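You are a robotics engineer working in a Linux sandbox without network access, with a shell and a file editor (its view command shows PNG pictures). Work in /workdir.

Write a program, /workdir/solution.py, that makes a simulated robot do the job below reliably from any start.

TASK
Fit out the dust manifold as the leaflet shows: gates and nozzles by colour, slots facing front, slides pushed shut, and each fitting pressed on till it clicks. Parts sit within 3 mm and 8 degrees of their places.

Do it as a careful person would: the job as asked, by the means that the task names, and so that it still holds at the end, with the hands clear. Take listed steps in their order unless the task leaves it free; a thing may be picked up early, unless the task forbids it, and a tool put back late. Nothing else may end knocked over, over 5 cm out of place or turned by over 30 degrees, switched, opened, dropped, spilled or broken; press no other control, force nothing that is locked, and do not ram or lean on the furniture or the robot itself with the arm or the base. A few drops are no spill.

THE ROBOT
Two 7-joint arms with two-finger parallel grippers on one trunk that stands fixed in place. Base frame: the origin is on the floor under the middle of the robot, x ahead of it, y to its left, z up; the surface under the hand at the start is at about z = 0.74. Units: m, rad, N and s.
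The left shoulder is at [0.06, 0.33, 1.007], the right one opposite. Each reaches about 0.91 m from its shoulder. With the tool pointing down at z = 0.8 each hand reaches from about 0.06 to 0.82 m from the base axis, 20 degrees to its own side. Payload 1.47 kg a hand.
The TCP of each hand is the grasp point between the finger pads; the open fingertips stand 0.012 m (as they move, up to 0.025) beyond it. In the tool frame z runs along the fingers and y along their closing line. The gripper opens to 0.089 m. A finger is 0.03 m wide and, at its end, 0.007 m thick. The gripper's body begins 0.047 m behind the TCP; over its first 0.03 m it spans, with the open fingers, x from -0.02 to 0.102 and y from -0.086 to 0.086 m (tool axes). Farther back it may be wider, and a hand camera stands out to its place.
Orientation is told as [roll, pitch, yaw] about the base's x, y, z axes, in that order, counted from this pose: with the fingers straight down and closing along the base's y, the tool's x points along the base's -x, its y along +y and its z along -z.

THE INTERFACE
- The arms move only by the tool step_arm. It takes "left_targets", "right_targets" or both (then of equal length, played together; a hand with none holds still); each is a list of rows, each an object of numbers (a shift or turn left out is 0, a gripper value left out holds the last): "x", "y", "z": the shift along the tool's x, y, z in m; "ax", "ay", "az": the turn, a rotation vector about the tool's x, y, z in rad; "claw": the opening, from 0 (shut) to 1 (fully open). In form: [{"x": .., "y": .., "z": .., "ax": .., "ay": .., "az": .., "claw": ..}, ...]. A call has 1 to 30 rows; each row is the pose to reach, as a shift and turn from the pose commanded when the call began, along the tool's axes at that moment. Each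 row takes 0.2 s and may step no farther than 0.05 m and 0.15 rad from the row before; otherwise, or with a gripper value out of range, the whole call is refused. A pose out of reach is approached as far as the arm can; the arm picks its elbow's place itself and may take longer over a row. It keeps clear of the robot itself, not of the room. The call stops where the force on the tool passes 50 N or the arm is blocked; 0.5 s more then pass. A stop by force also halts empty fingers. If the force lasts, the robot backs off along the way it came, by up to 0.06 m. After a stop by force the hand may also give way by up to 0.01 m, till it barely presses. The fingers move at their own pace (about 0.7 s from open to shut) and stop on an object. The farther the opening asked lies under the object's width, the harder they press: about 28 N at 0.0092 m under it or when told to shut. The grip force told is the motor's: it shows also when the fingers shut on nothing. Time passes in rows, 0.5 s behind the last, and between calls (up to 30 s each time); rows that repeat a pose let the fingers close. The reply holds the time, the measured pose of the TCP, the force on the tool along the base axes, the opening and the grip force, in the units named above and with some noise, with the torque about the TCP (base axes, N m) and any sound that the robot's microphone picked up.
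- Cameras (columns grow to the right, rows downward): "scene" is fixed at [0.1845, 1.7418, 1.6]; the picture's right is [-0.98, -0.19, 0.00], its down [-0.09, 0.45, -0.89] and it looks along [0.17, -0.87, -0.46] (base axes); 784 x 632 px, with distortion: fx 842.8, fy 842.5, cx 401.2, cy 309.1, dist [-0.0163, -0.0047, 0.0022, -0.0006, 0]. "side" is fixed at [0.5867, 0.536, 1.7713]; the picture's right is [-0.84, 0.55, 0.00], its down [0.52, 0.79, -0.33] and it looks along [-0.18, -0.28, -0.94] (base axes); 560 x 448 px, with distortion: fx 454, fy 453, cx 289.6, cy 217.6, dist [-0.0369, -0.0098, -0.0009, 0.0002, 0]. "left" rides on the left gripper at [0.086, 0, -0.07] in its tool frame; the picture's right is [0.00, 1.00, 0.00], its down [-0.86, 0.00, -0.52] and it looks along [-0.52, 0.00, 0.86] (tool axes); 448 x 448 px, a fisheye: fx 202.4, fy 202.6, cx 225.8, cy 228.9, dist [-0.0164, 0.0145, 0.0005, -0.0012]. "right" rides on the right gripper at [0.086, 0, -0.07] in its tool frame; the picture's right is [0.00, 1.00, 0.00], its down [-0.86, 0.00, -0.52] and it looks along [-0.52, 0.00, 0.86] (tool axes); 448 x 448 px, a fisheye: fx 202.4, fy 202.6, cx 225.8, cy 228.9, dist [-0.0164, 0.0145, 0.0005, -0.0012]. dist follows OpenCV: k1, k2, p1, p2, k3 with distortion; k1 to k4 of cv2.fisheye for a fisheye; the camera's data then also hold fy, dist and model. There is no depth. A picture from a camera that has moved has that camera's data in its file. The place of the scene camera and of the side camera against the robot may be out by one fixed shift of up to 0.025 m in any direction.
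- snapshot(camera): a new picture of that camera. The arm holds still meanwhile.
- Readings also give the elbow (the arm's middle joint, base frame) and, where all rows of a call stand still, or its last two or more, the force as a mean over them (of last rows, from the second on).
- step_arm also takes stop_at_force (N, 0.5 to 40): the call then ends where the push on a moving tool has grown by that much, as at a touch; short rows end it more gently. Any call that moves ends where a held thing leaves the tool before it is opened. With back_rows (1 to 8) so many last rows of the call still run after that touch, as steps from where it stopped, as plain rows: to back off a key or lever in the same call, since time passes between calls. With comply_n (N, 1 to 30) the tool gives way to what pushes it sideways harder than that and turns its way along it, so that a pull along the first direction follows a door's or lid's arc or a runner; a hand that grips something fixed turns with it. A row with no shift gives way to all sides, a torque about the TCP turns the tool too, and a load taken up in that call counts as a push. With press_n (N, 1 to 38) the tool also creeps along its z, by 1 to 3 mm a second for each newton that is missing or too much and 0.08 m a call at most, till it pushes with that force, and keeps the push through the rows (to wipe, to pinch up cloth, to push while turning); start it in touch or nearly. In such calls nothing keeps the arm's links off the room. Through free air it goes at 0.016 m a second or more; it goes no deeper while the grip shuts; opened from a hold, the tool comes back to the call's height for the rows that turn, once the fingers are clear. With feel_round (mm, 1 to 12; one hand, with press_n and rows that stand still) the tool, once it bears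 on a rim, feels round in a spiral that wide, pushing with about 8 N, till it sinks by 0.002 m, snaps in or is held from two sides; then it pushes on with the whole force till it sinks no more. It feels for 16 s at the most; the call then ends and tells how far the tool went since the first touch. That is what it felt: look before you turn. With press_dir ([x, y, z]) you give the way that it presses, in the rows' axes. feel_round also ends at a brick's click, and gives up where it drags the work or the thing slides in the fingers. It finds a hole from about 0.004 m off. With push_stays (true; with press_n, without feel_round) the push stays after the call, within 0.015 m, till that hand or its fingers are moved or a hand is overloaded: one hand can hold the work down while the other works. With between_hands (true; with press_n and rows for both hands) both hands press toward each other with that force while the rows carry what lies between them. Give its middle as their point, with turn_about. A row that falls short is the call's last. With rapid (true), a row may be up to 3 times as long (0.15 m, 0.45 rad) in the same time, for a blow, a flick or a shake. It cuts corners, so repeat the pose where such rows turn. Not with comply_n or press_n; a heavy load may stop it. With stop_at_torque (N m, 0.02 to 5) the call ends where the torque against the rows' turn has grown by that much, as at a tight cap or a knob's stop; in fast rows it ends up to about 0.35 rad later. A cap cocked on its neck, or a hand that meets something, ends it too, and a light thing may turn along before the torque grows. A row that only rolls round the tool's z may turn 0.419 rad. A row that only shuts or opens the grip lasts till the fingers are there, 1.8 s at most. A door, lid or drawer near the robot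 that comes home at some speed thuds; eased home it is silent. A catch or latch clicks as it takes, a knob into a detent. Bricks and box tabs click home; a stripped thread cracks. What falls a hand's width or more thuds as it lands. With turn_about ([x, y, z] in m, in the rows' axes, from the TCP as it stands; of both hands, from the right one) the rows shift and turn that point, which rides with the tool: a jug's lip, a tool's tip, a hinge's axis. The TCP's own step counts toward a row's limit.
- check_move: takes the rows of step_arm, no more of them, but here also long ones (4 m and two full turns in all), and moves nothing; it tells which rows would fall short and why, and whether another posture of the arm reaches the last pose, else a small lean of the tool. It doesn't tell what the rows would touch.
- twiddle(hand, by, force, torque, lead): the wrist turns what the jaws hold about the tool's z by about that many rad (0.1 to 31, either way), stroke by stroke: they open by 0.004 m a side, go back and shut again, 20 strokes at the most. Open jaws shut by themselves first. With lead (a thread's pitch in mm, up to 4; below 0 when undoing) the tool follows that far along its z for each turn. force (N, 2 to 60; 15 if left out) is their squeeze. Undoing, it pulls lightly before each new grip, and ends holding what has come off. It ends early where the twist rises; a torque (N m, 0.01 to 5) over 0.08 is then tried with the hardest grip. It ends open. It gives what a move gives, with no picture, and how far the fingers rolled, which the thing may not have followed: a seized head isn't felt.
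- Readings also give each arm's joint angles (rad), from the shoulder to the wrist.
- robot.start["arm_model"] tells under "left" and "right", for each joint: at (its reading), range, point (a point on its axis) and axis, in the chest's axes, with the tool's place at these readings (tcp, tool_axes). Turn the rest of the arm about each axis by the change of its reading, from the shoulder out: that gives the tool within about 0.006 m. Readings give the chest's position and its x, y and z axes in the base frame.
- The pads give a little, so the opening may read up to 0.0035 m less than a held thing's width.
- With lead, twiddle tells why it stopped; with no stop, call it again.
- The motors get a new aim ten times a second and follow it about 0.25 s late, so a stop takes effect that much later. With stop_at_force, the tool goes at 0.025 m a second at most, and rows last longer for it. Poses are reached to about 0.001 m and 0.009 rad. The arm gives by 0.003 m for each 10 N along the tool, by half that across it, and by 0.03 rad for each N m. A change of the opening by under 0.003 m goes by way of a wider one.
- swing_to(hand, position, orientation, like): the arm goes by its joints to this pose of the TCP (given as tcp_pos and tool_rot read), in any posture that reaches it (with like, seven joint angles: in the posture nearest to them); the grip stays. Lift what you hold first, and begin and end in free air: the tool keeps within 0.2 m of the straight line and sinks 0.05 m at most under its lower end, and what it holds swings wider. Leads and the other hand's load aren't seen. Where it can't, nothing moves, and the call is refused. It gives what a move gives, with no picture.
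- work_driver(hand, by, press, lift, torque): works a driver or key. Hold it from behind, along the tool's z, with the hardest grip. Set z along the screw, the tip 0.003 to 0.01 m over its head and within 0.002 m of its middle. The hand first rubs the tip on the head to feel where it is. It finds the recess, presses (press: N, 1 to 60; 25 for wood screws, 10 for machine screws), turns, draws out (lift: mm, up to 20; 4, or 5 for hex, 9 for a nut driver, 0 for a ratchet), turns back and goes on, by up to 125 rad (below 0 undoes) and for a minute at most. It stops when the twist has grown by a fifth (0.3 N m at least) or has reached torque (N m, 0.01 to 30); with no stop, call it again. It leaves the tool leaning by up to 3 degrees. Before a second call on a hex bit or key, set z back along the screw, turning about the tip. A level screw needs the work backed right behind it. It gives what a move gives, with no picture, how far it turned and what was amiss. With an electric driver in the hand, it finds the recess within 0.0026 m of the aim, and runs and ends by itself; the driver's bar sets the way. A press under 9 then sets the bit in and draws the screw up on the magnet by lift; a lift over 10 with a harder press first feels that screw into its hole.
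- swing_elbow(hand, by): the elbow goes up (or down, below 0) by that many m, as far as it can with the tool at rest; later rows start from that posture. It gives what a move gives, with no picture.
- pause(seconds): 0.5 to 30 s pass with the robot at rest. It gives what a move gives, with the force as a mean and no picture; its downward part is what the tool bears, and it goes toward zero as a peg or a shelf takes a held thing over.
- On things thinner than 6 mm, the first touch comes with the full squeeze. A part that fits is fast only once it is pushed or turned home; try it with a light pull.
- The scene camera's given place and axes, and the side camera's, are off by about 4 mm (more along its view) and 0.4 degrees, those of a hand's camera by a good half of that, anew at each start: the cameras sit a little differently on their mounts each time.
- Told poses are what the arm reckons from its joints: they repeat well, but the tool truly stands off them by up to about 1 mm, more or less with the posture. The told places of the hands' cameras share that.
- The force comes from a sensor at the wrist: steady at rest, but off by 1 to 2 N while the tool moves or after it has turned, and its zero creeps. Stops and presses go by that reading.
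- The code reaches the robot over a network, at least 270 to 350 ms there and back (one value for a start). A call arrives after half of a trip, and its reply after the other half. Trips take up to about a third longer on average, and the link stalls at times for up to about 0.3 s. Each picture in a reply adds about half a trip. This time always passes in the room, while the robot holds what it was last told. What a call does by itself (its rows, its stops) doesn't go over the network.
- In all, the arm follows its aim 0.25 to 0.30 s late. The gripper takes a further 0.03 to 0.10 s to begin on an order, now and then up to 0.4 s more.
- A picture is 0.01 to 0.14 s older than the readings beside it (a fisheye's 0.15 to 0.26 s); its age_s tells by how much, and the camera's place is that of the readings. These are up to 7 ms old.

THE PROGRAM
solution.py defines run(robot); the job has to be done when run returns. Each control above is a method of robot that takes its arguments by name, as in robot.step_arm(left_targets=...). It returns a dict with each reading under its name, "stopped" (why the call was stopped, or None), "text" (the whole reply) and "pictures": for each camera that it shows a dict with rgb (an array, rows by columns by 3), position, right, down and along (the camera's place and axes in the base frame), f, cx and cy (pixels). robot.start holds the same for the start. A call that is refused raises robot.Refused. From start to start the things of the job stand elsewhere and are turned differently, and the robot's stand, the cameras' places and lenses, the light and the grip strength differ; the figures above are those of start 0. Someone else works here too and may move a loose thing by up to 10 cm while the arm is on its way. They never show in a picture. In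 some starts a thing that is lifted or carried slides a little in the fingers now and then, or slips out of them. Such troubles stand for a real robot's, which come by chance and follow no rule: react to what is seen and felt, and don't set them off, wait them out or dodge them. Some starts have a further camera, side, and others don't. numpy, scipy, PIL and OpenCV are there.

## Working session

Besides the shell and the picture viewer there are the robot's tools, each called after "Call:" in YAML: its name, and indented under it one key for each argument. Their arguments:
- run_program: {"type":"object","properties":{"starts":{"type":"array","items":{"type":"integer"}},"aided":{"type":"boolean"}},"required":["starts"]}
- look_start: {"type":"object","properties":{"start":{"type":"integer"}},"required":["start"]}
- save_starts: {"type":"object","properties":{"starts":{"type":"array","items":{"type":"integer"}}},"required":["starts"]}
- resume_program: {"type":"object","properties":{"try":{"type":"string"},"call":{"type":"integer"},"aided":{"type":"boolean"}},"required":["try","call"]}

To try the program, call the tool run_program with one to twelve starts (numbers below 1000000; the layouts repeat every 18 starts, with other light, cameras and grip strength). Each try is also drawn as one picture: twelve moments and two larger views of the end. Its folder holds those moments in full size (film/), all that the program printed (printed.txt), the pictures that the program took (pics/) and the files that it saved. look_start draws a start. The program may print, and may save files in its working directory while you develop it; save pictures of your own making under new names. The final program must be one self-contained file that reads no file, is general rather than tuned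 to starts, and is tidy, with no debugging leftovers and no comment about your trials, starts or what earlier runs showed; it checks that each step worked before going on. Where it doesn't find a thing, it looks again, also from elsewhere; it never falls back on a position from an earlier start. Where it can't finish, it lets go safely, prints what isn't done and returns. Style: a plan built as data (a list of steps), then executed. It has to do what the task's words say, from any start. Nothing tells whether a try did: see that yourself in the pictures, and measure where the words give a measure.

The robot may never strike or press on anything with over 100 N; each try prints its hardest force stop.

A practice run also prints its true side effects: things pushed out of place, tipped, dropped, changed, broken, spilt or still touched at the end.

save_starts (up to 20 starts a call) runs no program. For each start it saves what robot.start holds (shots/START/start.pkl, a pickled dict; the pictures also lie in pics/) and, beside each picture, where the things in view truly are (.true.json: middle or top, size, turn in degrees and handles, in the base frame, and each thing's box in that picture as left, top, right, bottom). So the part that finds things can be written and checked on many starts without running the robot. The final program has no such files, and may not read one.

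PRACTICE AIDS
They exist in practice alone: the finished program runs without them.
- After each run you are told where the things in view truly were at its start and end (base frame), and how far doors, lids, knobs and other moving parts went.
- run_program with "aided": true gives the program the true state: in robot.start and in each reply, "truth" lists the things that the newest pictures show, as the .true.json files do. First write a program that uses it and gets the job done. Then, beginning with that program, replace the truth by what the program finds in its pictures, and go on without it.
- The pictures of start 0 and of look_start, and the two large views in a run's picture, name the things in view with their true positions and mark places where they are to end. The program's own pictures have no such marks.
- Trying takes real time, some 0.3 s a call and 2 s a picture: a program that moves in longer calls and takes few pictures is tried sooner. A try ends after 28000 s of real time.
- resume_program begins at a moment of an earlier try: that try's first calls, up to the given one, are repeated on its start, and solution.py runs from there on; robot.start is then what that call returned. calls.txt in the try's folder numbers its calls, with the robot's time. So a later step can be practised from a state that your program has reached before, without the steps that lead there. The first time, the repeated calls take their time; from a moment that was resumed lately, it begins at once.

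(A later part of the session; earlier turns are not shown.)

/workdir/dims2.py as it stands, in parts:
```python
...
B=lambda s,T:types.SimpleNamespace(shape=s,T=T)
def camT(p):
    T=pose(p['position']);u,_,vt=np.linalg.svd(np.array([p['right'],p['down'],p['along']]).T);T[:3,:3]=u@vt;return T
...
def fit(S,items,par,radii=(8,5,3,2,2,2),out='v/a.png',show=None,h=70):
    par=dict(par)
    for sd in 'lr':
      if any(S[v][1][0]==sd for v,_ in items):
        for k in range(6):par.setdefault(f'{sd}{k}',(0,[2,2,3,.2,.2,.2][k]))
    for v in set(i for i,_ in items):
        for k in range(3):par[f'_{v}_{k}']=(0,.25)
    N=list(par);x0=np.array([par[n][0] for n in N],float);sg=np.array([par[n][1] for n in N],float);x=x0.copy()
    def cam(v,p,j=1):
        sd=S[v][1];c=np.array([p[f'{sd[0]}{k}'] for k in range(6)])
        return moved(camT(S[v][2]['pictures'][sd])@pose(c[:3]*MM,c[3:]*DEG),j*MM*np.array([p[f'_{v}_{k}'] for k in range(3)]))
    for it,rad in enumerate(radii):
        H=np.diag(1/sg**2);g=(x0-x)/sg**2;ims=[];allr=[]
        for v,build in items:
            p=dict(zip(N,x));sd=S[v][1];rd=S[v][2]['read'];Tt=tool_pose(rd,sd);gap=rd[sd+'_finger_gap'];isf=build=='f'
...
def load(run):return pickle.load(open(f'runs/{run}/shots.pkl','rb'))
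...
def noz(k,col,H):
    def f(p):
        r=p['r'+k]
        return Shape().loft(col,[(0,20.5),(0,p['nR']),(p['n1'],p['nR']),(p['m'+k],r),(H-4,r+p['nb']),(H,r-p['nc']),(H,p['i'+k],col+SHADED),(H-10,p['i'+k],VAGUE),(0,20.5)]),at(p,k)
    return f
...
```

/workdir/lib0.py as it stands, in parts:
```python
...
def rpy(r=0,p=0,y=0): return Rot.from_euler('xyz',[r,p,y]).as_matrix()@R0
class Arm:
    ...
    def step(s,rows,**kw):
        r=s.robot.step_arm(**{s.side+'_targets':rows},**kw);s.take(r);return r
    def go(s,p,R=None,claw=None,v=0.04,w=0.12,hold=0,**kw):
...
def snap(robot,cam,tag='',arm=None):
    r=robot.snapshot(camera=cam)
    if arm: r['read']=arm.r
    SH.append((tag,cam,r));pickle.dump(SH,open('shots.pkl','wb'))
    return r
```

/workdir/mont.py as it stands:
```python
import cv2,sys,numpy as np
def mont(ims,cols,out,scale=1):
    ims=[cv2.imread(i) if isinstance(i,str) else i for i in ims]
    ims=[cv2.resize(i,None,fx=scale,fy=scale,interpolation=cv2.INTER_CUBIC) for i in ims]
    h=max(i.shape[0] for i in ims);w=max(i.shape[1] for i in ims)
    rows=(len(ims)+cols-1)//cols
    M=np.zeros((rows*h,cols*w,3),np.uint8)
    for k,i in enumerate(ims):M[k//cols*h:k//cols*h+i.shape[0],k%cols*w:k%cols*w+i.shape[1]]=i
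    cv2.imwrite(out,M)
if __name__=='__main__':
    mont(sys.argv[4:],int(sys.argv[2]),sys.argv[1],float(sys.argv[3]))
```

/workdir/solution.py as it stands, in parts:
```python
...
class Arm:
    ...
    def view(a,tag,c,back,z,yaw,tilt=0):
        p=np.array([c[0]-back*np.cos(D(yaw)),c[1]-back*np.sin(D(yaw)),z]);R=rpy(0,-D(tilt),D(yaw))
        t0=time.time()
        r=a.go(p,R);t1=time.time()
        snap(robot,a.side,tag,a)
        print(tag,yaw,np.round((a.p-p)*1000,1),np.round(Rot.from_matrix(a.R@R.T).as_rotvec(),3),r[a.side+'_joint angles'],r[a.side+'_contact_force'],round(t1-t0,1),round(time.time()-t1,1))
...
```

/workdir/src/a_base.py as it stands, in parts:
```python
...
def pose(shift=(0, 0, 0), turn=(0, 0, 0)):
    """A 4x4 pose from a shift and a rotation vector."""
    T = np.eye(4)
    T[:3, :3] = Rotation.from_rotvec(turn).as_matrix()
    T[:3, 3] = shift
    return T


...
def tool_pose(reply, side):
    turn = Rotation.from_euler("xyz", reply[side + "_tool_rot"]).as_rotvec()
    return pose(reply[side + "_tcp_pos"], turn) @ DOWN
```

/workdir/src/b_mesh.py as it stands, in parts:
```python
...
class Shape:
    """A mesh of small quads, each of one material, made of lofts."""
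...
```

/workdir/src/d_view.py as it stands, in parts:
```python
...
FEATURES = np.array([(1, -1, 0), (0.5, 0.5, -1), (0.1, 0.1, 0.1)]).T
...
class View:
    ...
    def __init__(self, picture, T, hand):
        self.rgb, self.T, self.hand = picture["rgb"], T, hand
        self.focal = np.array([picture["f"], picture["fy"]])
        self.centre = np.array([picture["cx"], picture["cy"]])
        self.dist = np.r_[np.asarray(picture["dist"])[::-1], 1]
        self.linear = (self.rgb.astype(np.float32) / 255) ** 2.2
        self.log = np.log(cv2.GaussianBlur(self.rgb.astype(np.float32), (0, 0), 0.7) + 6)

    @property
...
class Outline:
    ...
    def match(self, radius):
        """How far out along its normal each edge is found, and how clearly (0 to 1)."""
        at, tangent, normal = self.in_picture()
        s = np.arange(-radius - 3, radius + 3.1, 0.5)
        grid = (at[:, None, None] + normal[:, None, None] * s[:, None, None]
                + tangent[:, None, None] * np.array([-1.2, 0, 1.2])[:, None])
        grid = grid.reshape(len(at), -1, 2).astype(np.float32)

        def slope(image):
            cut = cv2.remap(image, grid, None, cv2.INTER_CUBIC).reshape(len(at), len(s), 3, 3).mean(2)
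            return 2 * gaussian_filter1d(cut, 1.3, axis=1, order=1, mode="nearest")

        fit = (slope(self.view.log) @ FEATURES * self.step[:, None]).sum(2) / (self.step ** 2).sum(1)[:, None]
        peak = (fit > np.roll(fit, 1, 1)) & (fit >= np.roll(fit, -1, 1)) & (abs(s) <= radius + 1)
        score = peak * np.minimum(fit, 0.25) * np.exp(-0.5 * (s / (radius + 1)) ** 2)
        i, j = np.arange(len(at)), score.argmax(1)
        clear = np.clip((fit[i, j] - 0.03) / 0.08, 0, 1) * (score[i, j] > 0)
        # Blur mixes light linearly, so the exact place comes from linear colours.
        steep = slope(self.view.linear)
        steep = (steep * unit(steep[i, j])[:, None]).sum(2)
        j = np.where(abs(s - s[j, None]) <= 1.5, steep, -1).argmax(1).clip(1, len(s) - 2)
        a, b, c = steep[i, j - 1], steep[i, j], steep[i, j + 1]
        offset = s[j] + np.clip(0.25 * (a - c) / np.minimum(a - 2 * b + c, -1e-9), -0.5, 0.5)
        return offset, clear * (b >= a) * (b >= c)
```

View /workdir/v/a.png

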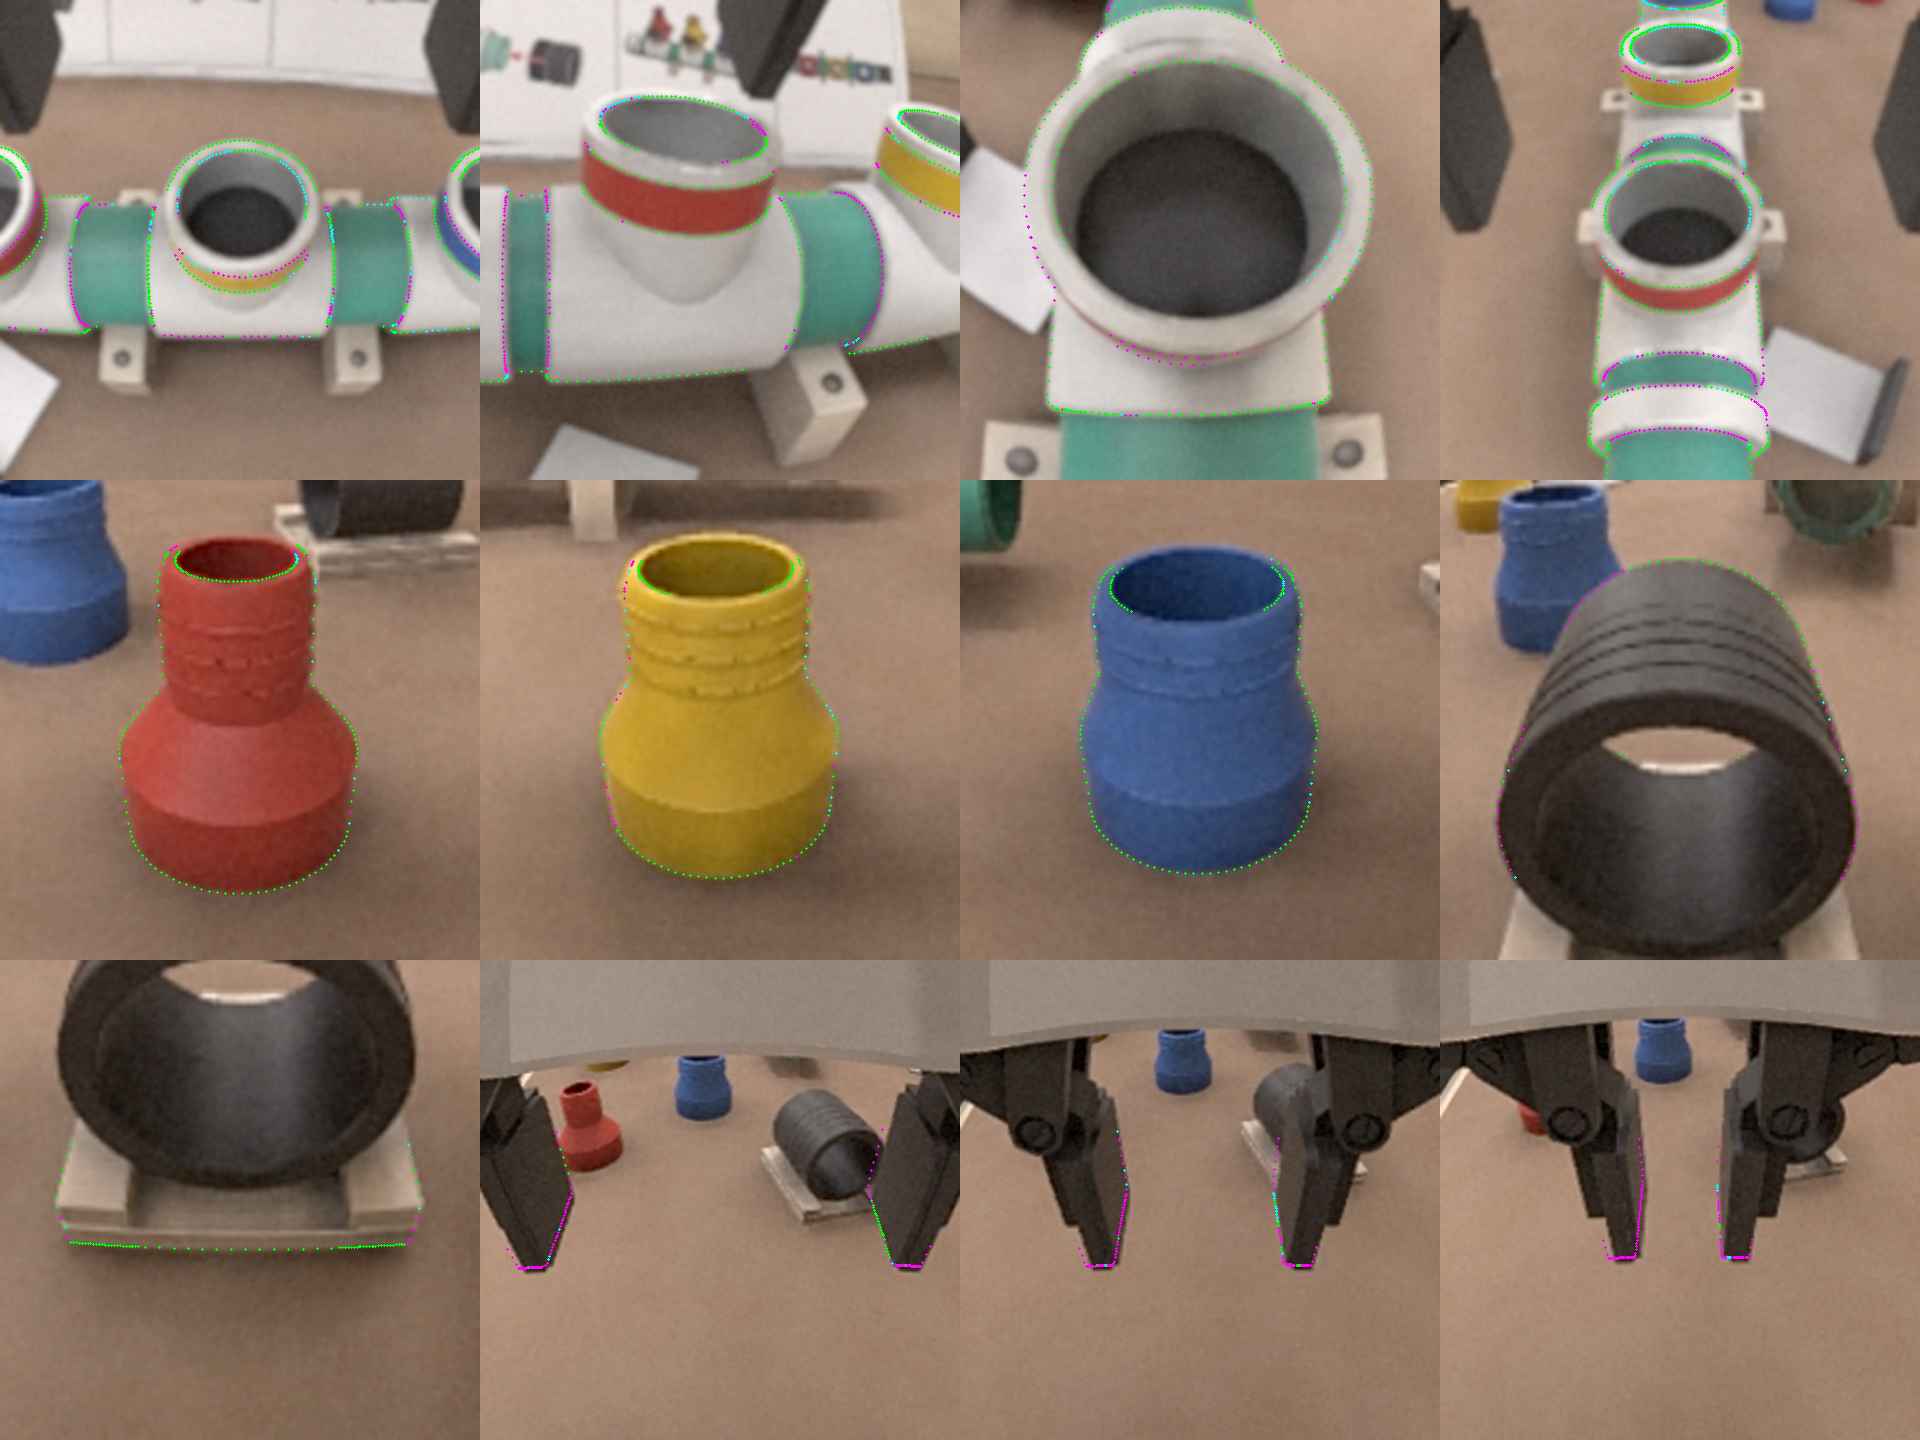

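```bash
cd /workdir; sed -i "s/par\[f'_{v}_{k}'\]=(0,.25)/par[f'_{v}_{k}']=(0,JIT[0])/; s/^def camT(p):/JIT=[.25]\ndef camT(p):/" dims2.py
cat >> dims2.py <<'E'
MOUNT=pose((.086,0,-.07));MOUNT[:3,:3]=np.array([[0,1,0],[-.856,0,-.517],[-.517,0,.856]]).T
def toolbased(S):
    for t,sd,r in S:
        T=tool_pose(r['read'],sd)@MOUNT;p=r['pictures'][sd];p['position']=T[:3,3];p['right'],p['down'],p['along']=T[:3,:3].T
    return S
E
cat > d2.py <<'E'
from dims2 import *
JIT[0]=.7
for tb in (0,1):
  S=load('003_start1')
  if tb:toolbased(S)
  G=dict(xg=(337,1),yg=(516,1),z=(740,.3),ag=(-108,3),w=(28,.02),d=(29,.02),z0=(18,.1),z1=(32,.1),s0=(23,.1),s1=(27,.1),ro=(20,.1),ri=(17,2),ch=(2,.5),cr=(1.5,.5),l0=(2,2),l1=(1.5,2),l2=(2.7,3))
  Mp=dict(xm=(539,3),ym=(139,3),am=(0,2),h=(42,5),r=(25,2),R=(28,2),Rk=(28,2),s=(95,2),t=(33,3),k0=(139,4),k1=(150,4),re=(22.4,2),e=(171,4),ec=(1.5,.5),er=(1.5,.5),mi=(19,2),po=(24.5,2),pb=(24.7,1),pi=(20.5,2),b0=(76,4),b1=(88,4),top=(92,4),mc=(1,1),kc=(1,1),pc=(.7,1),pic=(.5,1))
  P=dict(xc=(478,1),yc=(503,1),ac=(-7,5),cl=(14,1),cR=(27,.02),cc=(2,1),ci=(23,1),cz=(33,.3),xs=(341,1),ys=(246,1),**{'as':(-59,3)},tw=(22,1),sl=(29.5,1),tt=(6,2),th=(22,.1),bw=(22,1),bz=(2,1))
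  p=fit(S,[(v,gate) for v in range(9,16)]+[(v,man) for v in range(0,9)]+[(v,cap) for v in range(16,21)]+[(v,slide) for v in range(21,26)],{**G,**Mp,**P},radii=(4,3,2,2),show=[0,2,4,8],h=95)
  print(np.array([[p[f'_{v}_{k}'] for v in range(26)] for k in range(3)]).round(1))
E
export OMP_NUM_THREADS=1; time python3 d2.py
```

```text
xg=336.73(0.26) yg=515.59(0.26) z=739.91(0.29) ag=-108.51(0.09) w=28.00(0.02) d=28.99(0.02) z0=18.00(0.08) z1=31.89(0.08) s0=22.94(0.08) s1=27.06(0.08) ro=20.03(0.09) ri=17.38(0.04) ch=1.91(0.36) cr=1.49(0.48) l0=2.46(0.17) l1=1.94(0.24) l2=1.94(0.33) xm=538.99(0.26) ym=139.17(0.29) am=-0.40(0.05) h=42.60(0.47) r=25.16(0.09) R=28.12(0.08) Rk=28.06(0.11) s=95.76(0.26) t=33.08(0.09) k0=139.76(0.41) k1=150.84(0.43) re=22.39(0.09) e=172.28(0.50) ec=1.61(0.22) er=1.70(0.35) mi=19.00(2.00) po=24.49(0.08) pb=25.02(0.07) pi=20.71(0.06) b0=76.34(0.41) b1=88.64(0.39) top=92.80(0.40) mc=1.50(0.10) kc=1.30(0.22) pc=0.49(0.16) pic=1.12(0.15) xc=478.37(0.31) yc=502.54(0.31) ac=-6.94(0.18) cl=13.57(0.06) cR=27.01(0.02) cc=2.90(0.27) ci=22.82(0.12) cz=33.31(0.25) xs=339.89(0.30) ys=245.28(0.30) as=-59.62(0.08) tw=22.07(0.10) sl=29.85(0.11) tt=5.68(0.07) th=21.78(0.09) bw=22.07(0.09) bz=2.03(0.17) l3=-0.05(0.03) l4=-0.37(0.04) l5=0.37(0.04) | med 0.21 jit 0.43
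[[-0.9 -0.   0.6  0.5  0.5 -0.3 -0.  -0.5  0.2 -0.1  0.4 -0.  -0.4 -0.3 -0.   0.7  0.1  0.   0.2 -0.6  0.1 -0.7  0.7  0.4  0.1  0. ]
 [ 0.5 -0.9  0.4  0.4  0.2 -0.1  0.2 -0.6 -0.1 -0.1  0.4  0.3  0.3 -0.  -0.1 -0.4  0.2  0.4 -0.3  0.2 -0.3  0.7  0.3 -0.6 -0.3  0.2]
 [-0.6  0.2 -0.1  0.3  0.4  0.3  0.1  0.2 -0.8 -0.   0.9  0.2  0.2  0.5 -0.6  0.4 -0.5 -0.2  0.  -0.6 -0.4  0.1  0.9  0.6 -0.3 -0.7]]
xg=336.96(0.26) yg=515.11(0.26) z=739.85(0.29) ag=-108.39(0.08) w=28.00(0.02) d=28.99(0.02) z0=18.00(0.08) z1=31.88(0.08) s0=22.94(0.08) s1=27.07(0.08) ro=20.02(0.09) ri=17.40(0.04) ch=1.91(0.33) cr=1.50(0.50) l0=2.30(0.17) l1=2.57(0.24) l2=1.88(0.33) xm=539.51(0.26) ym=138.58(0.29) am=-0.19(0.05) h=42.80(0.47) r=25.15(0.09) R=28.11(0.08) Rk=28.03(0.11) s=95.70(0.26) t=33.07(0.09) k0=139.95(0.43) k1=150.74(0.43) re=22.33(0.09) e=172.10(0.50) ec=1.47(0.22) er=1.69(0.40) mi=19.00(2.00) po=24.47(0.08) pb=25.00(0.07) pi=20.69(0.06) b0=76.53(0.41) b1=88.84(0.39) top=92.91(0.40) mc=1.49(0.10) kc=1.24(0.22) pc=0.40(0.16) pic=1.04(0.15) xc=478.52(0.31) yc=502.11(0.31) ac=-6.74(0.18) cl=13.57(0.06) cR=27.01(0.02) cc=3.13(0.28) ci=22.81(0.12) cz=33.27(0.25) xs=340.12(0.30) ys=244.90(0.30) as=-59.56(0.08) tw=22.08(0.10) sl=29.80(0.11) tt=5.67(0.08) th=21.77(0.09) bw=22.08(0.09) bz=1.86(0.17) l3=-0.04(0.03) l4=-0.25(0.04) l5=0.28(0.04) | med 0.19 jit 0.45
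[[-1.   0.3  0.8  0.2  0.3  0.  -0.2 -0.7  0.1 -0.2  0.3  0.2 -0.2 -0.3 -0.4  0.5  0.3 -0.1  0.1 -0.6  0.  -0.8  0.7  0.5  0.1 -0.2]
 [ 0.2 -1.1  0.9  0.3  0.8 -0.3  0.1 -0.7 -0.3  0.1  0.3  0.   0.2  0.  -0.1 -0.1  0.6  0.2 -0.3  0.2 -0.3  0.4  0.6 -0.6 -0.   0.2]
 [-0.7  0.5 -0.6  0.5  0.3 -0.1  0.2  0.1 -0.2  0.3  0.9  0.1 -0.   0.4 -0.4  0.3 -0.  -0.3 -0.2 -0.8 -0.2  0.6  1.   0.  -0.2 -0.8]]
real	0m57.745s
user	0m56.632s
sys	0m1.032s
```

```bash
cd /workdir; cat > d3.py <<'E'
from dims2 import *
S=load('003_start1')
for v in (13,47):
    im=S[v][2]['pictures'][S[v][1]]['rgb']
    print(im[272,118:152].T);print(im[250:268,134].T)
im=S[2][2]['pictures']['left']['rgb'];print(im[190,232:285].T)
ims=[]
for v in (13,47,50):
    im=S[v][2]['pictures'][S[v][1]]['rgb'][245:345,90:360];ims.append(cv2.resize((255*(im/255)**.55).astype(np.uint8),None,fx=5,fy=5,interpolation=cv2.INTER_CUBIC)[...,::-1])
mont(ims[:2],1,'v/a.png')
E
python3 d3.py
```

```text
[[143 137 134 115  81  48  32  26  26  28  30  26  24  25  27  27  27  30  36  41  39  41  43  44  43  44  66 114 159 176 164 146 127 122]
 [110 106 102  89  63  37  26  22  23  27  26  23  20  21  23  24  24  25  30  34  33  33  34  36  36  36  55  99 143 158 145 125 107 102]
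 [ 90  86  86  76  54  31  22  21  23  26  26  24  22  22  22  21  22  23  28  30  27  27  29  31  29  29  48  91 130 142 128 109  91  85]]
[[149 148 148 149 148 146 147 144 120  81  43  30  32  29  28  28  25  25]
 [118 115 114 115 115 113 113 111  95  64  32  24  28  27  26  25  21  22]
 [ 97  95  96  96  94  93  94  93  81  55  28  24  26  24  25  24  22  23]]
[[131 134 131 131 128 128 129 128 126 128 132 128 127 130 132 103  40  24  22  25  27  26  27  22  21  19  21  25  30  40  41  40  40  40]
 [ 97 100  96  96  94  95  98  96  93  93  97  93  93  96 101  80  24  13  16  20  22  21  22  17  16  15  16  17  22  32  33  35  34  31]
 [ 74  77  73  74  72  73  75  74  71  70  73  71  71  74  82  65  14   8  13  17  18  17  17  13  13  13  13  14  19  30  30  29  28  23]]
[[132 133 133 132 132 131 128 129 128 129 129 131 132 130 130 130 129 130]
 [100  98  97  96  99  98  95  97  95  96  95  96  99  97  96  96  97 100]
 [ 76  77  77  76  76  74  72  74  74  75  73  73  74  73  73  75  76  79]]
[[ 49  55  72  97 128 155 171 174 178 179 178 182 182 179 178 177 178 181 181 182 182 176 161 133  99  72  59  59  59  59  61  64  60  62  67  68  68  67  68
   69  67  66  66  69  71  70  70  68  70  71  74  76  75]
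 [ 89  89  95 107 129 151 165 169 174 174 173 176 176 173 171 170 171 175 175 178 176 171 163 142 121 108 102 106 108 107 111 116 116 117 122 124 123 123 125
  126 125 126 126 127 128 128 128 126 127 128 132 131 125]
 [ 80  79  87 102 124 148 162 164 168 168 167 171 171 168 168 167 169 171 171 172 173 168 156 138 115  96  92  96  96  97 101 105 103 104 109 110 110 109 110
  112 111 112 109 111 114 114 114 112 113 113 116 117 110]]
```

View /workdir/v/a.png

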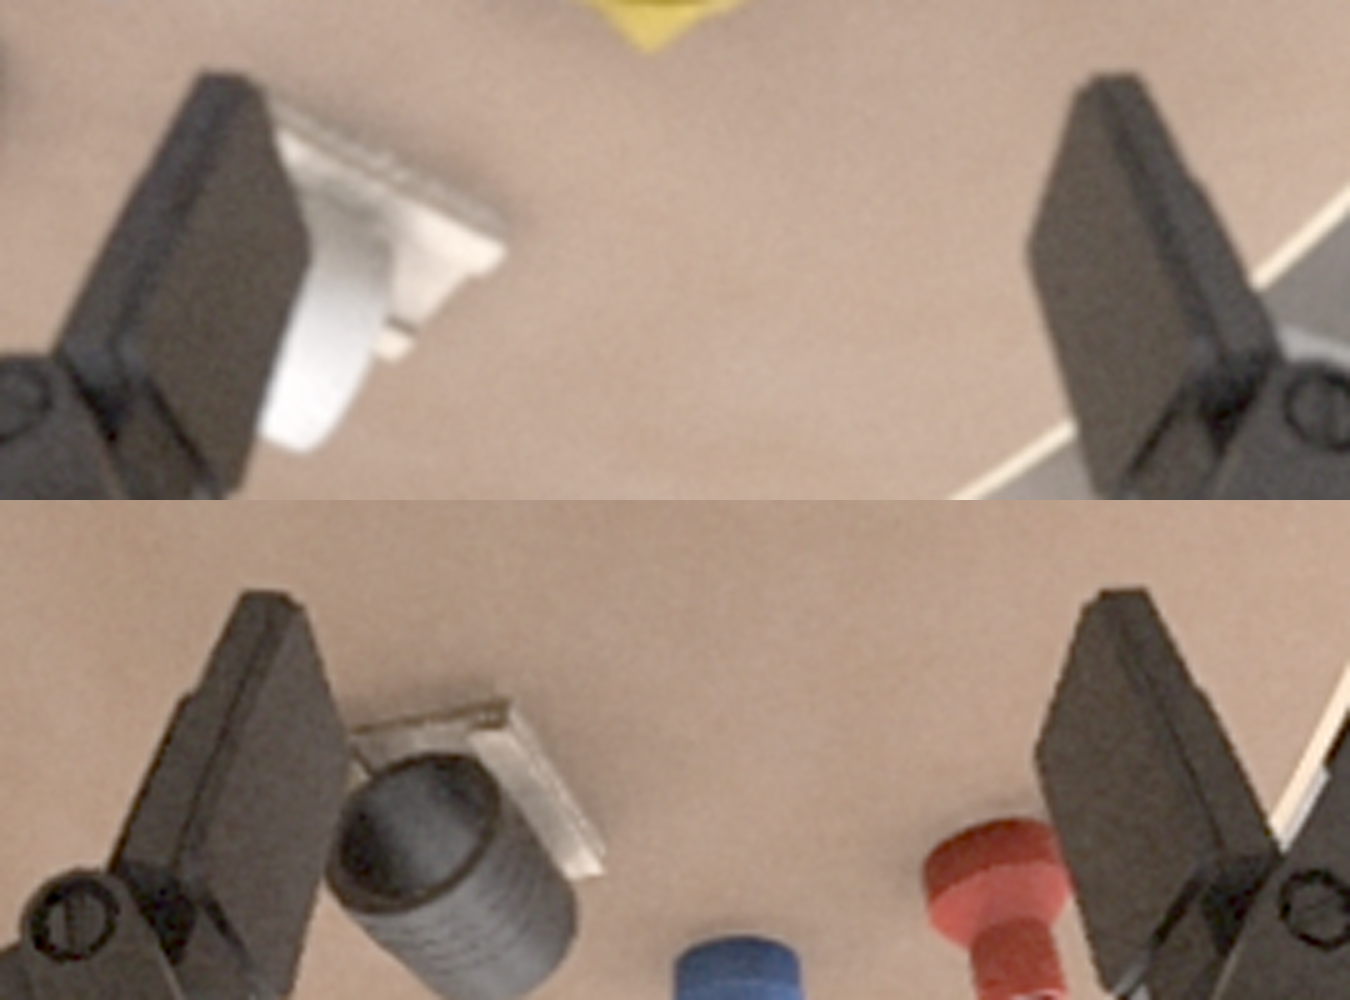

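```bash
cd /workdir; python3 - <<'E'
s=open('src/d_view.py').read()
a=s.index("        def slope(image):");b=s.index("        peak = (fit")
s=s[:a]+'''        cut = cv2.remap(self.view.rgb, grid, None, cv2.INTER_CUBIC).reshape(len(at), len(s), 3, 3).mean(2).clip(0)

        def slope(values):
            return 2 * gaussian_filter1d(values, 1.6, axis=1, order=1, mode="nearest")

        change = slope(cut) / (gaussian_filter1d(cut, 6, axis=1, mode="nearest") + 6)
        fit = (change @ FEATURES * self.step[:, None]).sum(2) / (self.step ** 2).sum(1)[:, None]
'''+s[b:]
s=s.replace("steep = slope(self.view.linear)","steep = slope((cut / 255) ** 2.2)").replace("<= 1.5, steep","<= 2, steep")
s=s.replace('''        self.linear = (self.rgb.astype(np.float32) / 255) ** 2.2
        self.log = np.log(cv2.GaussianBlur(self.rgb.astype(np.float32), (0, 0), 0.7) + 6)
''','').replace('picture["rgb"], T, hand','picture["rgb"].astype(np.float32), T, hand').replace("astype(np.float32)\n\n        cut","astype(np.float32)\n        cut")
open('src/d_view.py','w').write(s)
E
cat >> dims2.py <<'E'
def hand_shape(gap,p=dict(fw=16,ft=7,fz=12,fg=0,pw=15,pz=1,pt=1.5),m=0):
    g=gap*500;tip=p['fz']+np.sqrt(55**2-(g-9)**2)-42.04+m;s=Shape();w=p['fw']+m;K=VAGUE if m else BLACK
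    for k in(-1,1):
        s.box(K,(-p['pw']-m,k*(g+p['fg']-m),tip-30),(p['pw']+m,k*(g+p['pt']),tip-p['pz']))
        s.box(K,(-w,k*(g+p['pt']),tip-30),(w,k*(g+p['ft']+m),tip))
        s.box(VAGUE,(-15,k*g,tip-45),(15,k*(g+12),tip-30))
        s.box(VAGUE,(-11,k*(g+7),tip-45),(11,k*(g+13),tip-7))
        s.box(VAGUE,(-17,k*(g+4),-75),(17,k*(g+34),tip-36))
    return s.box(VAGUE,(-38,-55,-110),(38,55,-60))
E
cat > d2.py <<'E'
from dims2 import *
JIT[0]=.45
S=toolbased(load('003_start1'))
G=dict(xg=(337,1),yg=(516,1),z=(740,.3),ag=(-108,3),w=(28,.02),d=(29,.02),z0=(18,.1),z1=(32,.1),s0=(23,.1),s1=(27,.1),ro=(20,.1),ri=(17,2),ch=(2,.5),cr=(1.5,.5),l0=(2.3,2),l1=(2.5,2),l2=(2,3))
Mp=dict(xm=(539,3),ym=(139,3),am=(0,2),h=(42,5),r=(25,2),R=(28,2),Rk=(28,2),s=(95,2),t=(33,3),k0=(139,4),k1=(150,4),re=(22.4,2),e=(171,4),ec=(1.5,.5),er=(1.5,.5),mi=(19,2),po=(24.5,2),pb=(24.7,1),pi=(20.5,2),b0=(76,4),b1=(88,4),top=(92,4),mc=(1,1),kc=(1,1),pc=(.7,1),pic=(.5,1))
P=dict(xc=(478,1),yc=(503,1),ac=(-7,5),cl=(14,1),cR=(27,.02),cc=(2,1),ci=(23,1),cz=(33,.3),xs=(341,1),ys=(246,1),**{'as':(-59,3)},tw=(22,1),sl=(29.5,1),tt=(6,2),th=(22,.1),bw=(22,1),bz=(2,1))
F=dict(fw=(16,.5),ft=(7,1),fz=(12,2),fg=(0,1),pw=(15,.5),pz=(1,.5),pt=(1.5,.5))
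p=fit(S,[(v,gate) for v in range(9,16)]+[(v,man) for v in range(0,9)]+[(v,cap) for v in range(16,21)]+[(v,slide) for v in range(21,26)],{**G,**Mp,**P},radii=(4,3,2,2),show=[0,2,4,8],h=95)
cp={k:(v,.01) for k,v in p.items() if k[0]=='l'}
fit(S,[(v,'f') for v in (13,15,16,17,25)],{**F,**cp},out=None)
N=dict(z=(740,.3),xR=(363,1),yR=(-153,1),xY=(346,1),yY=(40,1),xB=(449,1),yB=(-93,1),nR=(24,.02),n1=(19,3),nb=(.3,.3),nc=(.7,.5),rR=(14,2),rY=(16.5,2),rB=(19,2),iR=(10.5,2),iY=(14,2),iB=(15.5,2),mR=(31,3),mY=(31,3),mB=(31,3),r0=(-1,2),r1=(-1,2),r2=(-1,3))
U=dict(xu=(524,1),yu=(-206,1),au=(14,2),ul=(26,1),ui=(20,2),uj=(23,1),uR=(27,1),uS=(26.5,1),xw=(524,1),yw=(-206,1),aw=(14,2),wa=(30,1),wb=(35,1),wc=(17,1),wd=(30,2),wh=(12,.1))
p=fit(S,[(v,noz('R',RED,58)) for v in (26,27,28,36)]+[(v,noz('Y',YELLOW,54)) for v in (30,31,32)]+[(v,noz('B',BLUE,50)) for v in (34,35,36,42)]+[(v,cuff) for v in (39,40,41,42)]+[(v,rest) for v in (39,40,41,42)]+[(v,man) for v in (45,46)],{**N,**U,**Mp},radii=(8,6,4,3,2,2),show=[41],out='v/b.png')
cp={k:(v,.01) for k,v in p.items() if k[0]=='r' and k[1:].isdigit()}
fit(S,[(v,'f') for v in (47,48,49,50)],{**F,**cp},out='v/c.png',show=[47,49,50],h=110)
a,b,c=[cv2.imread(f'v/{k}.png') for k in 'abc'];b[:,480:]=c[:,:1440];cv2.imwrite('v/a.png',np.vstack([a,b]))
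E
export OMP_NUM_THREADS=1; time python3 d2.py
```

```text
xg=336.91(0.18) yg=515.08(0.17) z=739.63(0.27) ag=-108.35(0.08) w=27.99(0.02) d=28.99(0.02) z0=18.04(0.08) z1=31.86(0.08) s0=22.95(0.08) s1=27.06(0.08) ro=20.04(0.09) ri=17.35(0.04) ch=1.74(0.33) cr=1.43(0.40) l0=2.29(0.13) l1=2.32(0.20) l2=1.88(0.27) xm=539.53(0.17) ym=138.52(0.19) am=-0.16(0.05) h=43.00(0.32) r=25.63(0.07) R=28.10(0.06) Rk=27.99(0.10) s=95.78(0.17) t=32.99(0.06) k0=140.44(0.27) k1=150.33(0.29) re=22.34(0.08) e=172.12(0.36) ec=1.51(0.21) er=1.71(0.38) mi=19.00(2.00) po=24.46(0.06) pb=24.99(0.05) pi=20.77(0.05) b0=76.59(0.28) b1=88.96(0.26) top=93.07(0.29) mc=1.54(0.09) kc=0.73(0.18) pc=0.42(0.16) pic=1.13(0.14) xc=478.53(0.21) yc=502.03(0.21) ac=-6.71(0.18) cl=13.61(0.06) cR=27.01(0.02) cc=3.07(0.27) ci=22.84(0.12) cz=33.37(0.22) xs=340.11(0.20) ys=244.84(0.20) as=-59.54(0.08) tw=22.06(0.08) sl=29.80(0.08) tt=5.69(0.07) th=21.76(0.09) bw=22.02(0.07) bz=2.12(0.16) l3=-0.10(0.03) l4=-0.24(0.04) l5=0.25(0.04) | med 0.23 jit 0.46
fw=15.40(0.30) ft=8.19(0.24) fz=10.39(0.35) fg=0.18(0.08) pw=14.17(0.16) pz=0.30(0.35) pt=1.61(0.30) l0=2.30(0.01) l1=2.32(0.01) l2=1.88(0.01) l3=-0.10(0.01) l4=-0.24(0.01) l5=0.24(0.01) | med 0.24 jit 0.0
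z=740.22(0.27) xR=362.77(0.22) yR=-152.21(0.23) xY=345.94(0.29) yY=40.33(0.28) xB=448.38(0.22) yB=-92.11(0.20) nR=23.98(0.02) n1=18.56(0.18) nb=-0.17(0.13) nc=1.44(0.13) rR=14.06(0.12) rY=16.96(0.13) rB=19.10(0.12) iR=10.57(0.06) iY=13.66(0.07) iB=15.61(0.06) mR=31.03(0.57) mY=30.74(0.82) mB=30.79(0.65) r0=-2.00(0.22) r1=-0.56(0.26) r2=-2.19(0.30) xu=523.90(0.19) yu=-206.26(0.20) au=13.86(0.18) ul=26.43(0.08) ui=20.00(2.00) uj=24.04(0.42) uR=27.19(0.10) uS=26.71(0.11) xw=521.85(0.20) yw=-207.37(0.20) aw=13.95(0.15) wa=27.40(0.15) wb=34.23(0.13) wc=17.00(1.00) wd=27.52(0.14) wh=12.01(0.10) xm=539.73(0.43) ym=140.52(0.82) am=0.09(0.10) h=41.77(0.60) r=27.05(0.18) R=28.18(0.14) Rk=28.23(0.17) s=95.30(0.40) t=32.86(0.15) k0=138.53(0.58) k1=150.19(0.62) re=22.48(0.13) e=171.65(0.71) ec=1.61(0.43) er=1.53(0.45) mi=20.73(0.29) po=24.41(0.16) pb=24.91(0.13) pi=20.68(0.12) b0=75.89(0.52) b1=88.36(0.48) top=92.28(0.51) mc=1.17(0.19) kc=1.42(0.32) pc=0.66(0.33) pic=0.87(0.28) r3=-0.35(0.06) r4=0.25(0.07) r5=0.05(0.08) | med 0.17 jit 0.28
fw=15.59(0.26) ft=7.50(0.15) fz=9.98(0.32) fg=-0.03(0.05) pw=14.11(0.17) pz=0.12(0.33) pt=1.61(0.28) r0=-2.00(0.01) r1=-0.56(0.01) r2=-2.19(0.01) r3=-0.35(0.01) r4=0.23(0.01) r5=0.06(0.01) | med 0.14 jit 0.0
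real	0m41.359s
user	0m40.174s
sys	0m1.156s
```

View /workdir/v/a.png

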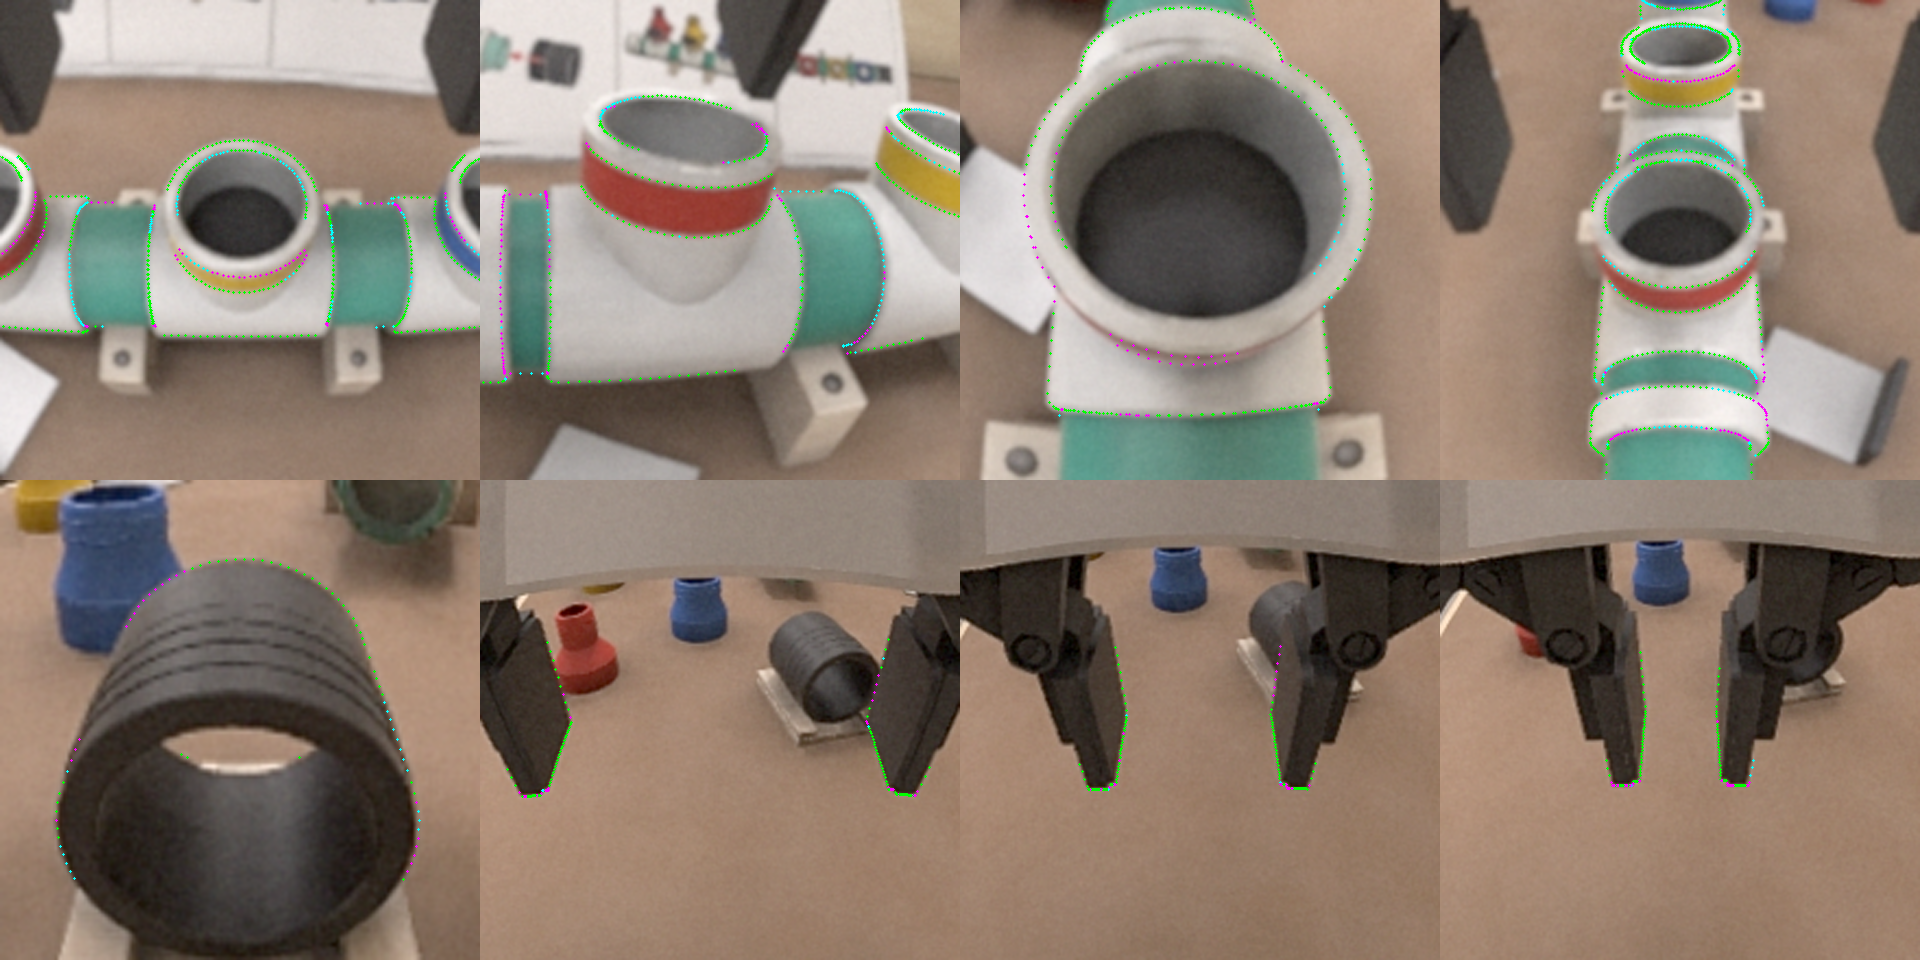

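```bash
cd /workdir; cat >> lib0.py <<'E'
D=np.radians
def rep(a,tag):
    r=a.r;s=a.side
    ex=[l for l in r['text'].split('\n') if not l.startswith(('t:','left_tcp','left_tool','left_con','left_tor','left_fin','left_gri','left_jo','left_el','right_tcp','right_tool','right_con','right_tor','right_fin','right_gri','right_jo','right_el','chest','left joints','right joints'))]
    print(f"{r['t']:.1f} {tag}",np.round(a.p*1000,1),r[s+'_tool_rot'],'F',r[s+'_contact_force'],'M',r[s+'_torque'],'gap',a.gap,r[s+'_grip_force'],ex)
def fine(a,p,R,n=2,say=False):
    a.go(p,R)
    for i in range(n):
        if say:print('   err',np.round((a.p-p)*1000,1),np.round(Rot.from_matrix(a.R@R.T).as_rotvec(),3))
        a.go(p,R)
    if say:print('   err',np.round((a.p-p)*1000,1),np.round(Rot.from_matrix(a.R@R.T).as_rotvec(),3))
def claw(a,g):a.step([{'claw':g/0.0889}])
def shift(a,d,**kw):return a.go(a.p+np.array(d),a.R,**kw)
def press(a,f,d,n=6,**kw):return a.step([{'x':0.}]*n,press_n=f,press_dir=[float(v) for v in a.R.T@np.array(d)],**kw)
E
cat lib0.py > solution.py; cat >> solution.py <<'E'
def run(robot):
    L=Arm(robot,'left');Rr=Arm(robot,'right')
    M=np.array([0.5395,0.139,0.74])
    Rr.go([0.33,-0.35,1.05],rpy(0,0,-0.6))
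    G=np.array([0.337,0.5155,0.74])
    L.go([0.35,0.4,0.95],rpy(0,0,1.5));R=rpy(0,0,D(161.6))
    L.go(G+[0,0,.1],R,claw=.8);snap(robot,'left','pre',L);fine(L,G+[0,0,.034],R,say=True)
    claw(L,0);rep(L,'grip');snap(robot,'left','g',L)
    shift(L,[0,0,.12]);rep(L,'lift');R=rpy(0,0,D(180))
    L.go(M+[-.06,0,.146],R);snap(robot,'left','g',L)
    fine(L,M+[0,0,.132],R,3,True);snap(robot,'left','g',L);rep(L,'above')
    shift(L,[0,0,-.03],v=.0015,stop_at_force=4);rep(L,'touch');print(L.r.keys())
    for f in (8,14,20,26,32):press(L,f,[0,0,-1]);rep(L,f'press{f}')
    L.step([{'x':0.}]*2);rep(L,'still')
    shift(L,[0,0,.003],v=.001);rep(L,'pull');shift(L,[0,0,-.003]);rep(L,'back')
    claw(L,.072);rep(L,'open');shift(L,[0,0,.06]);snap(robot,'left','g',L)
    # slide
    S=np.array([0.3405,0.2452,0.74]);R=rpy(0,0,D(30.5));u=np.array([np.cos(D(30.5)),np.sin(D(30.5)),0])
    L.go(S+[0,0,.14],R,claw=.75);L.go(S-.030*u+[0,0,.06],R);snap(robot,'left','pre',L);fine(L,S-.034*u+[0,0,.0315],R,say=True)
    claw(L,0);rep(L,'grip');snap(robot,'left','s',L);R=rpy()
    shift(L,[0,0,.1]);rep(L,'lift')
    fine(L,M+[-.029-.0295-.034-.006,0,.074+.024+.0315],R,3,True);snap(robot,'left','s',L);snap(robot,'scene','s',L)
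    for k in range(2):
        r=shift(L,[.033,0,0],v=.0015,stop_at_force=4);rep(L,'touch');snap(robot,'left','s',L)
        if r['stopped']:break
    for f in (6,12):press(L,f,[1,0,0]);rep(L,f'press{f}')
    claw(L,.06);shift(L,[-.03,0,.02]);snap(robot,'left','s',L)
    L.go([0.35,0.5,1.0],rpy(0,0,1.2))
    # nozzle
    A=Rr;N=np.array([0.346,0.0402,0.74]);R=rpy(0,0,0)
    A.go(N+[0,0,.11],R,claw=.8);snap(robot,'right','pre',A);fine(A,N+[0,0,.027],R,say=True)
    claw(A,0);rep(A,'grip');snap(robot,'right','n',A);shift(A,[0,0,.14])
    fine(A,M+[0,0,.124+.027+.006],R,3,True);snap(robot,'right','n',A)
    shift(A,[0,0,-.03],v=.0015,stop_at_force=4);rep(A,'touch')
    for f in (8,14,20,26):press(A,f,[0,0,-1]);rep(A,f'press{f}')
    claw(A,.066);rep(A,'open');shift(A,[0,0,.07]);snap(robot,'right','n',A)
    A.go([0.45,-0.25,0.98],rpy(0,0,-1.5))
    # cap
    A=L;C=np.array([0.4785,0.5022,0.773]);y=D(263.3);R=rpy(0,-.2,y);u=np.array([np.cos(y),np.sin(y),0])
    A.go(C+[0,0,.15],rpy(0,0,3));A.go(C+[0,0,.08],R,claw=.8);snap(robot,'left','pre',A);fine(A,C-.007*u+[0,0,.011],R,say=True)
    claw(A,0);rep(A,'grip');snap(robot,'left','c',A);shift(A,[0,0,.07]);R=rpy(0,-.2,D(270))
    P=M+[0,.172+.014+.007+.006,.042+.011]
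    A.go(P+[0,0,.06],R);snap(robot,'left','c',A);fine(A,P,R,3,True);snap(robot,'left','c',A)
    shift(A,[0,-.035,0],v=.0015,stop_at_force=4);rep(A,'touch')
    for f in (8,14,20,26):press(A,f,[0,-1,0]);rep(A,f'press{f}')
    claw(A,.07);rep(A,'open');shift(A,[0,.03,.06]);snap(robot,'left','c',A)
    A.go([0.35,0.5,1.0])
    A=Rr;C=np.array([0.524,-0.2063,0.773]);y=D(103.9);R=rpy(0,-.2,y);u=np.array([np.cos(y),np.sin(y),0])
    A.go(C+[0,0,.15],rpy(0,0,-3));A.go(C+[0,0,.08],R,claw=.8);snap(robot,'right','pre',A);fine(A,C-.003*u+[0,0,.011],R,say=True)
    claw(A,0);rep(A,'grip');snap(robot,'right','u',A);shift(A,[0,0,.07]);R=rpy(0,-.2,D(90))
    P=M+[0,-(.172+.026+.003+.006),.042+.011]
    A.go(P+[0,0,.06],R);snap(robot,'right','u',A);fine(A,P,R,3,True);snap(robot,'right','u',A)
    shift(A,[0,.035,0],v=.0015,stop_at_force=4);rep(A,'touch')
    for f in (8,14,20,26):press(A,f,[0,1,0]);rep(A,f'press{f}')
    claw(A,.07);rep(A,'open');shift(A,[0,-.03,.06]);snap(robot,'right','u',A)
E
```

```text
(no output)
```

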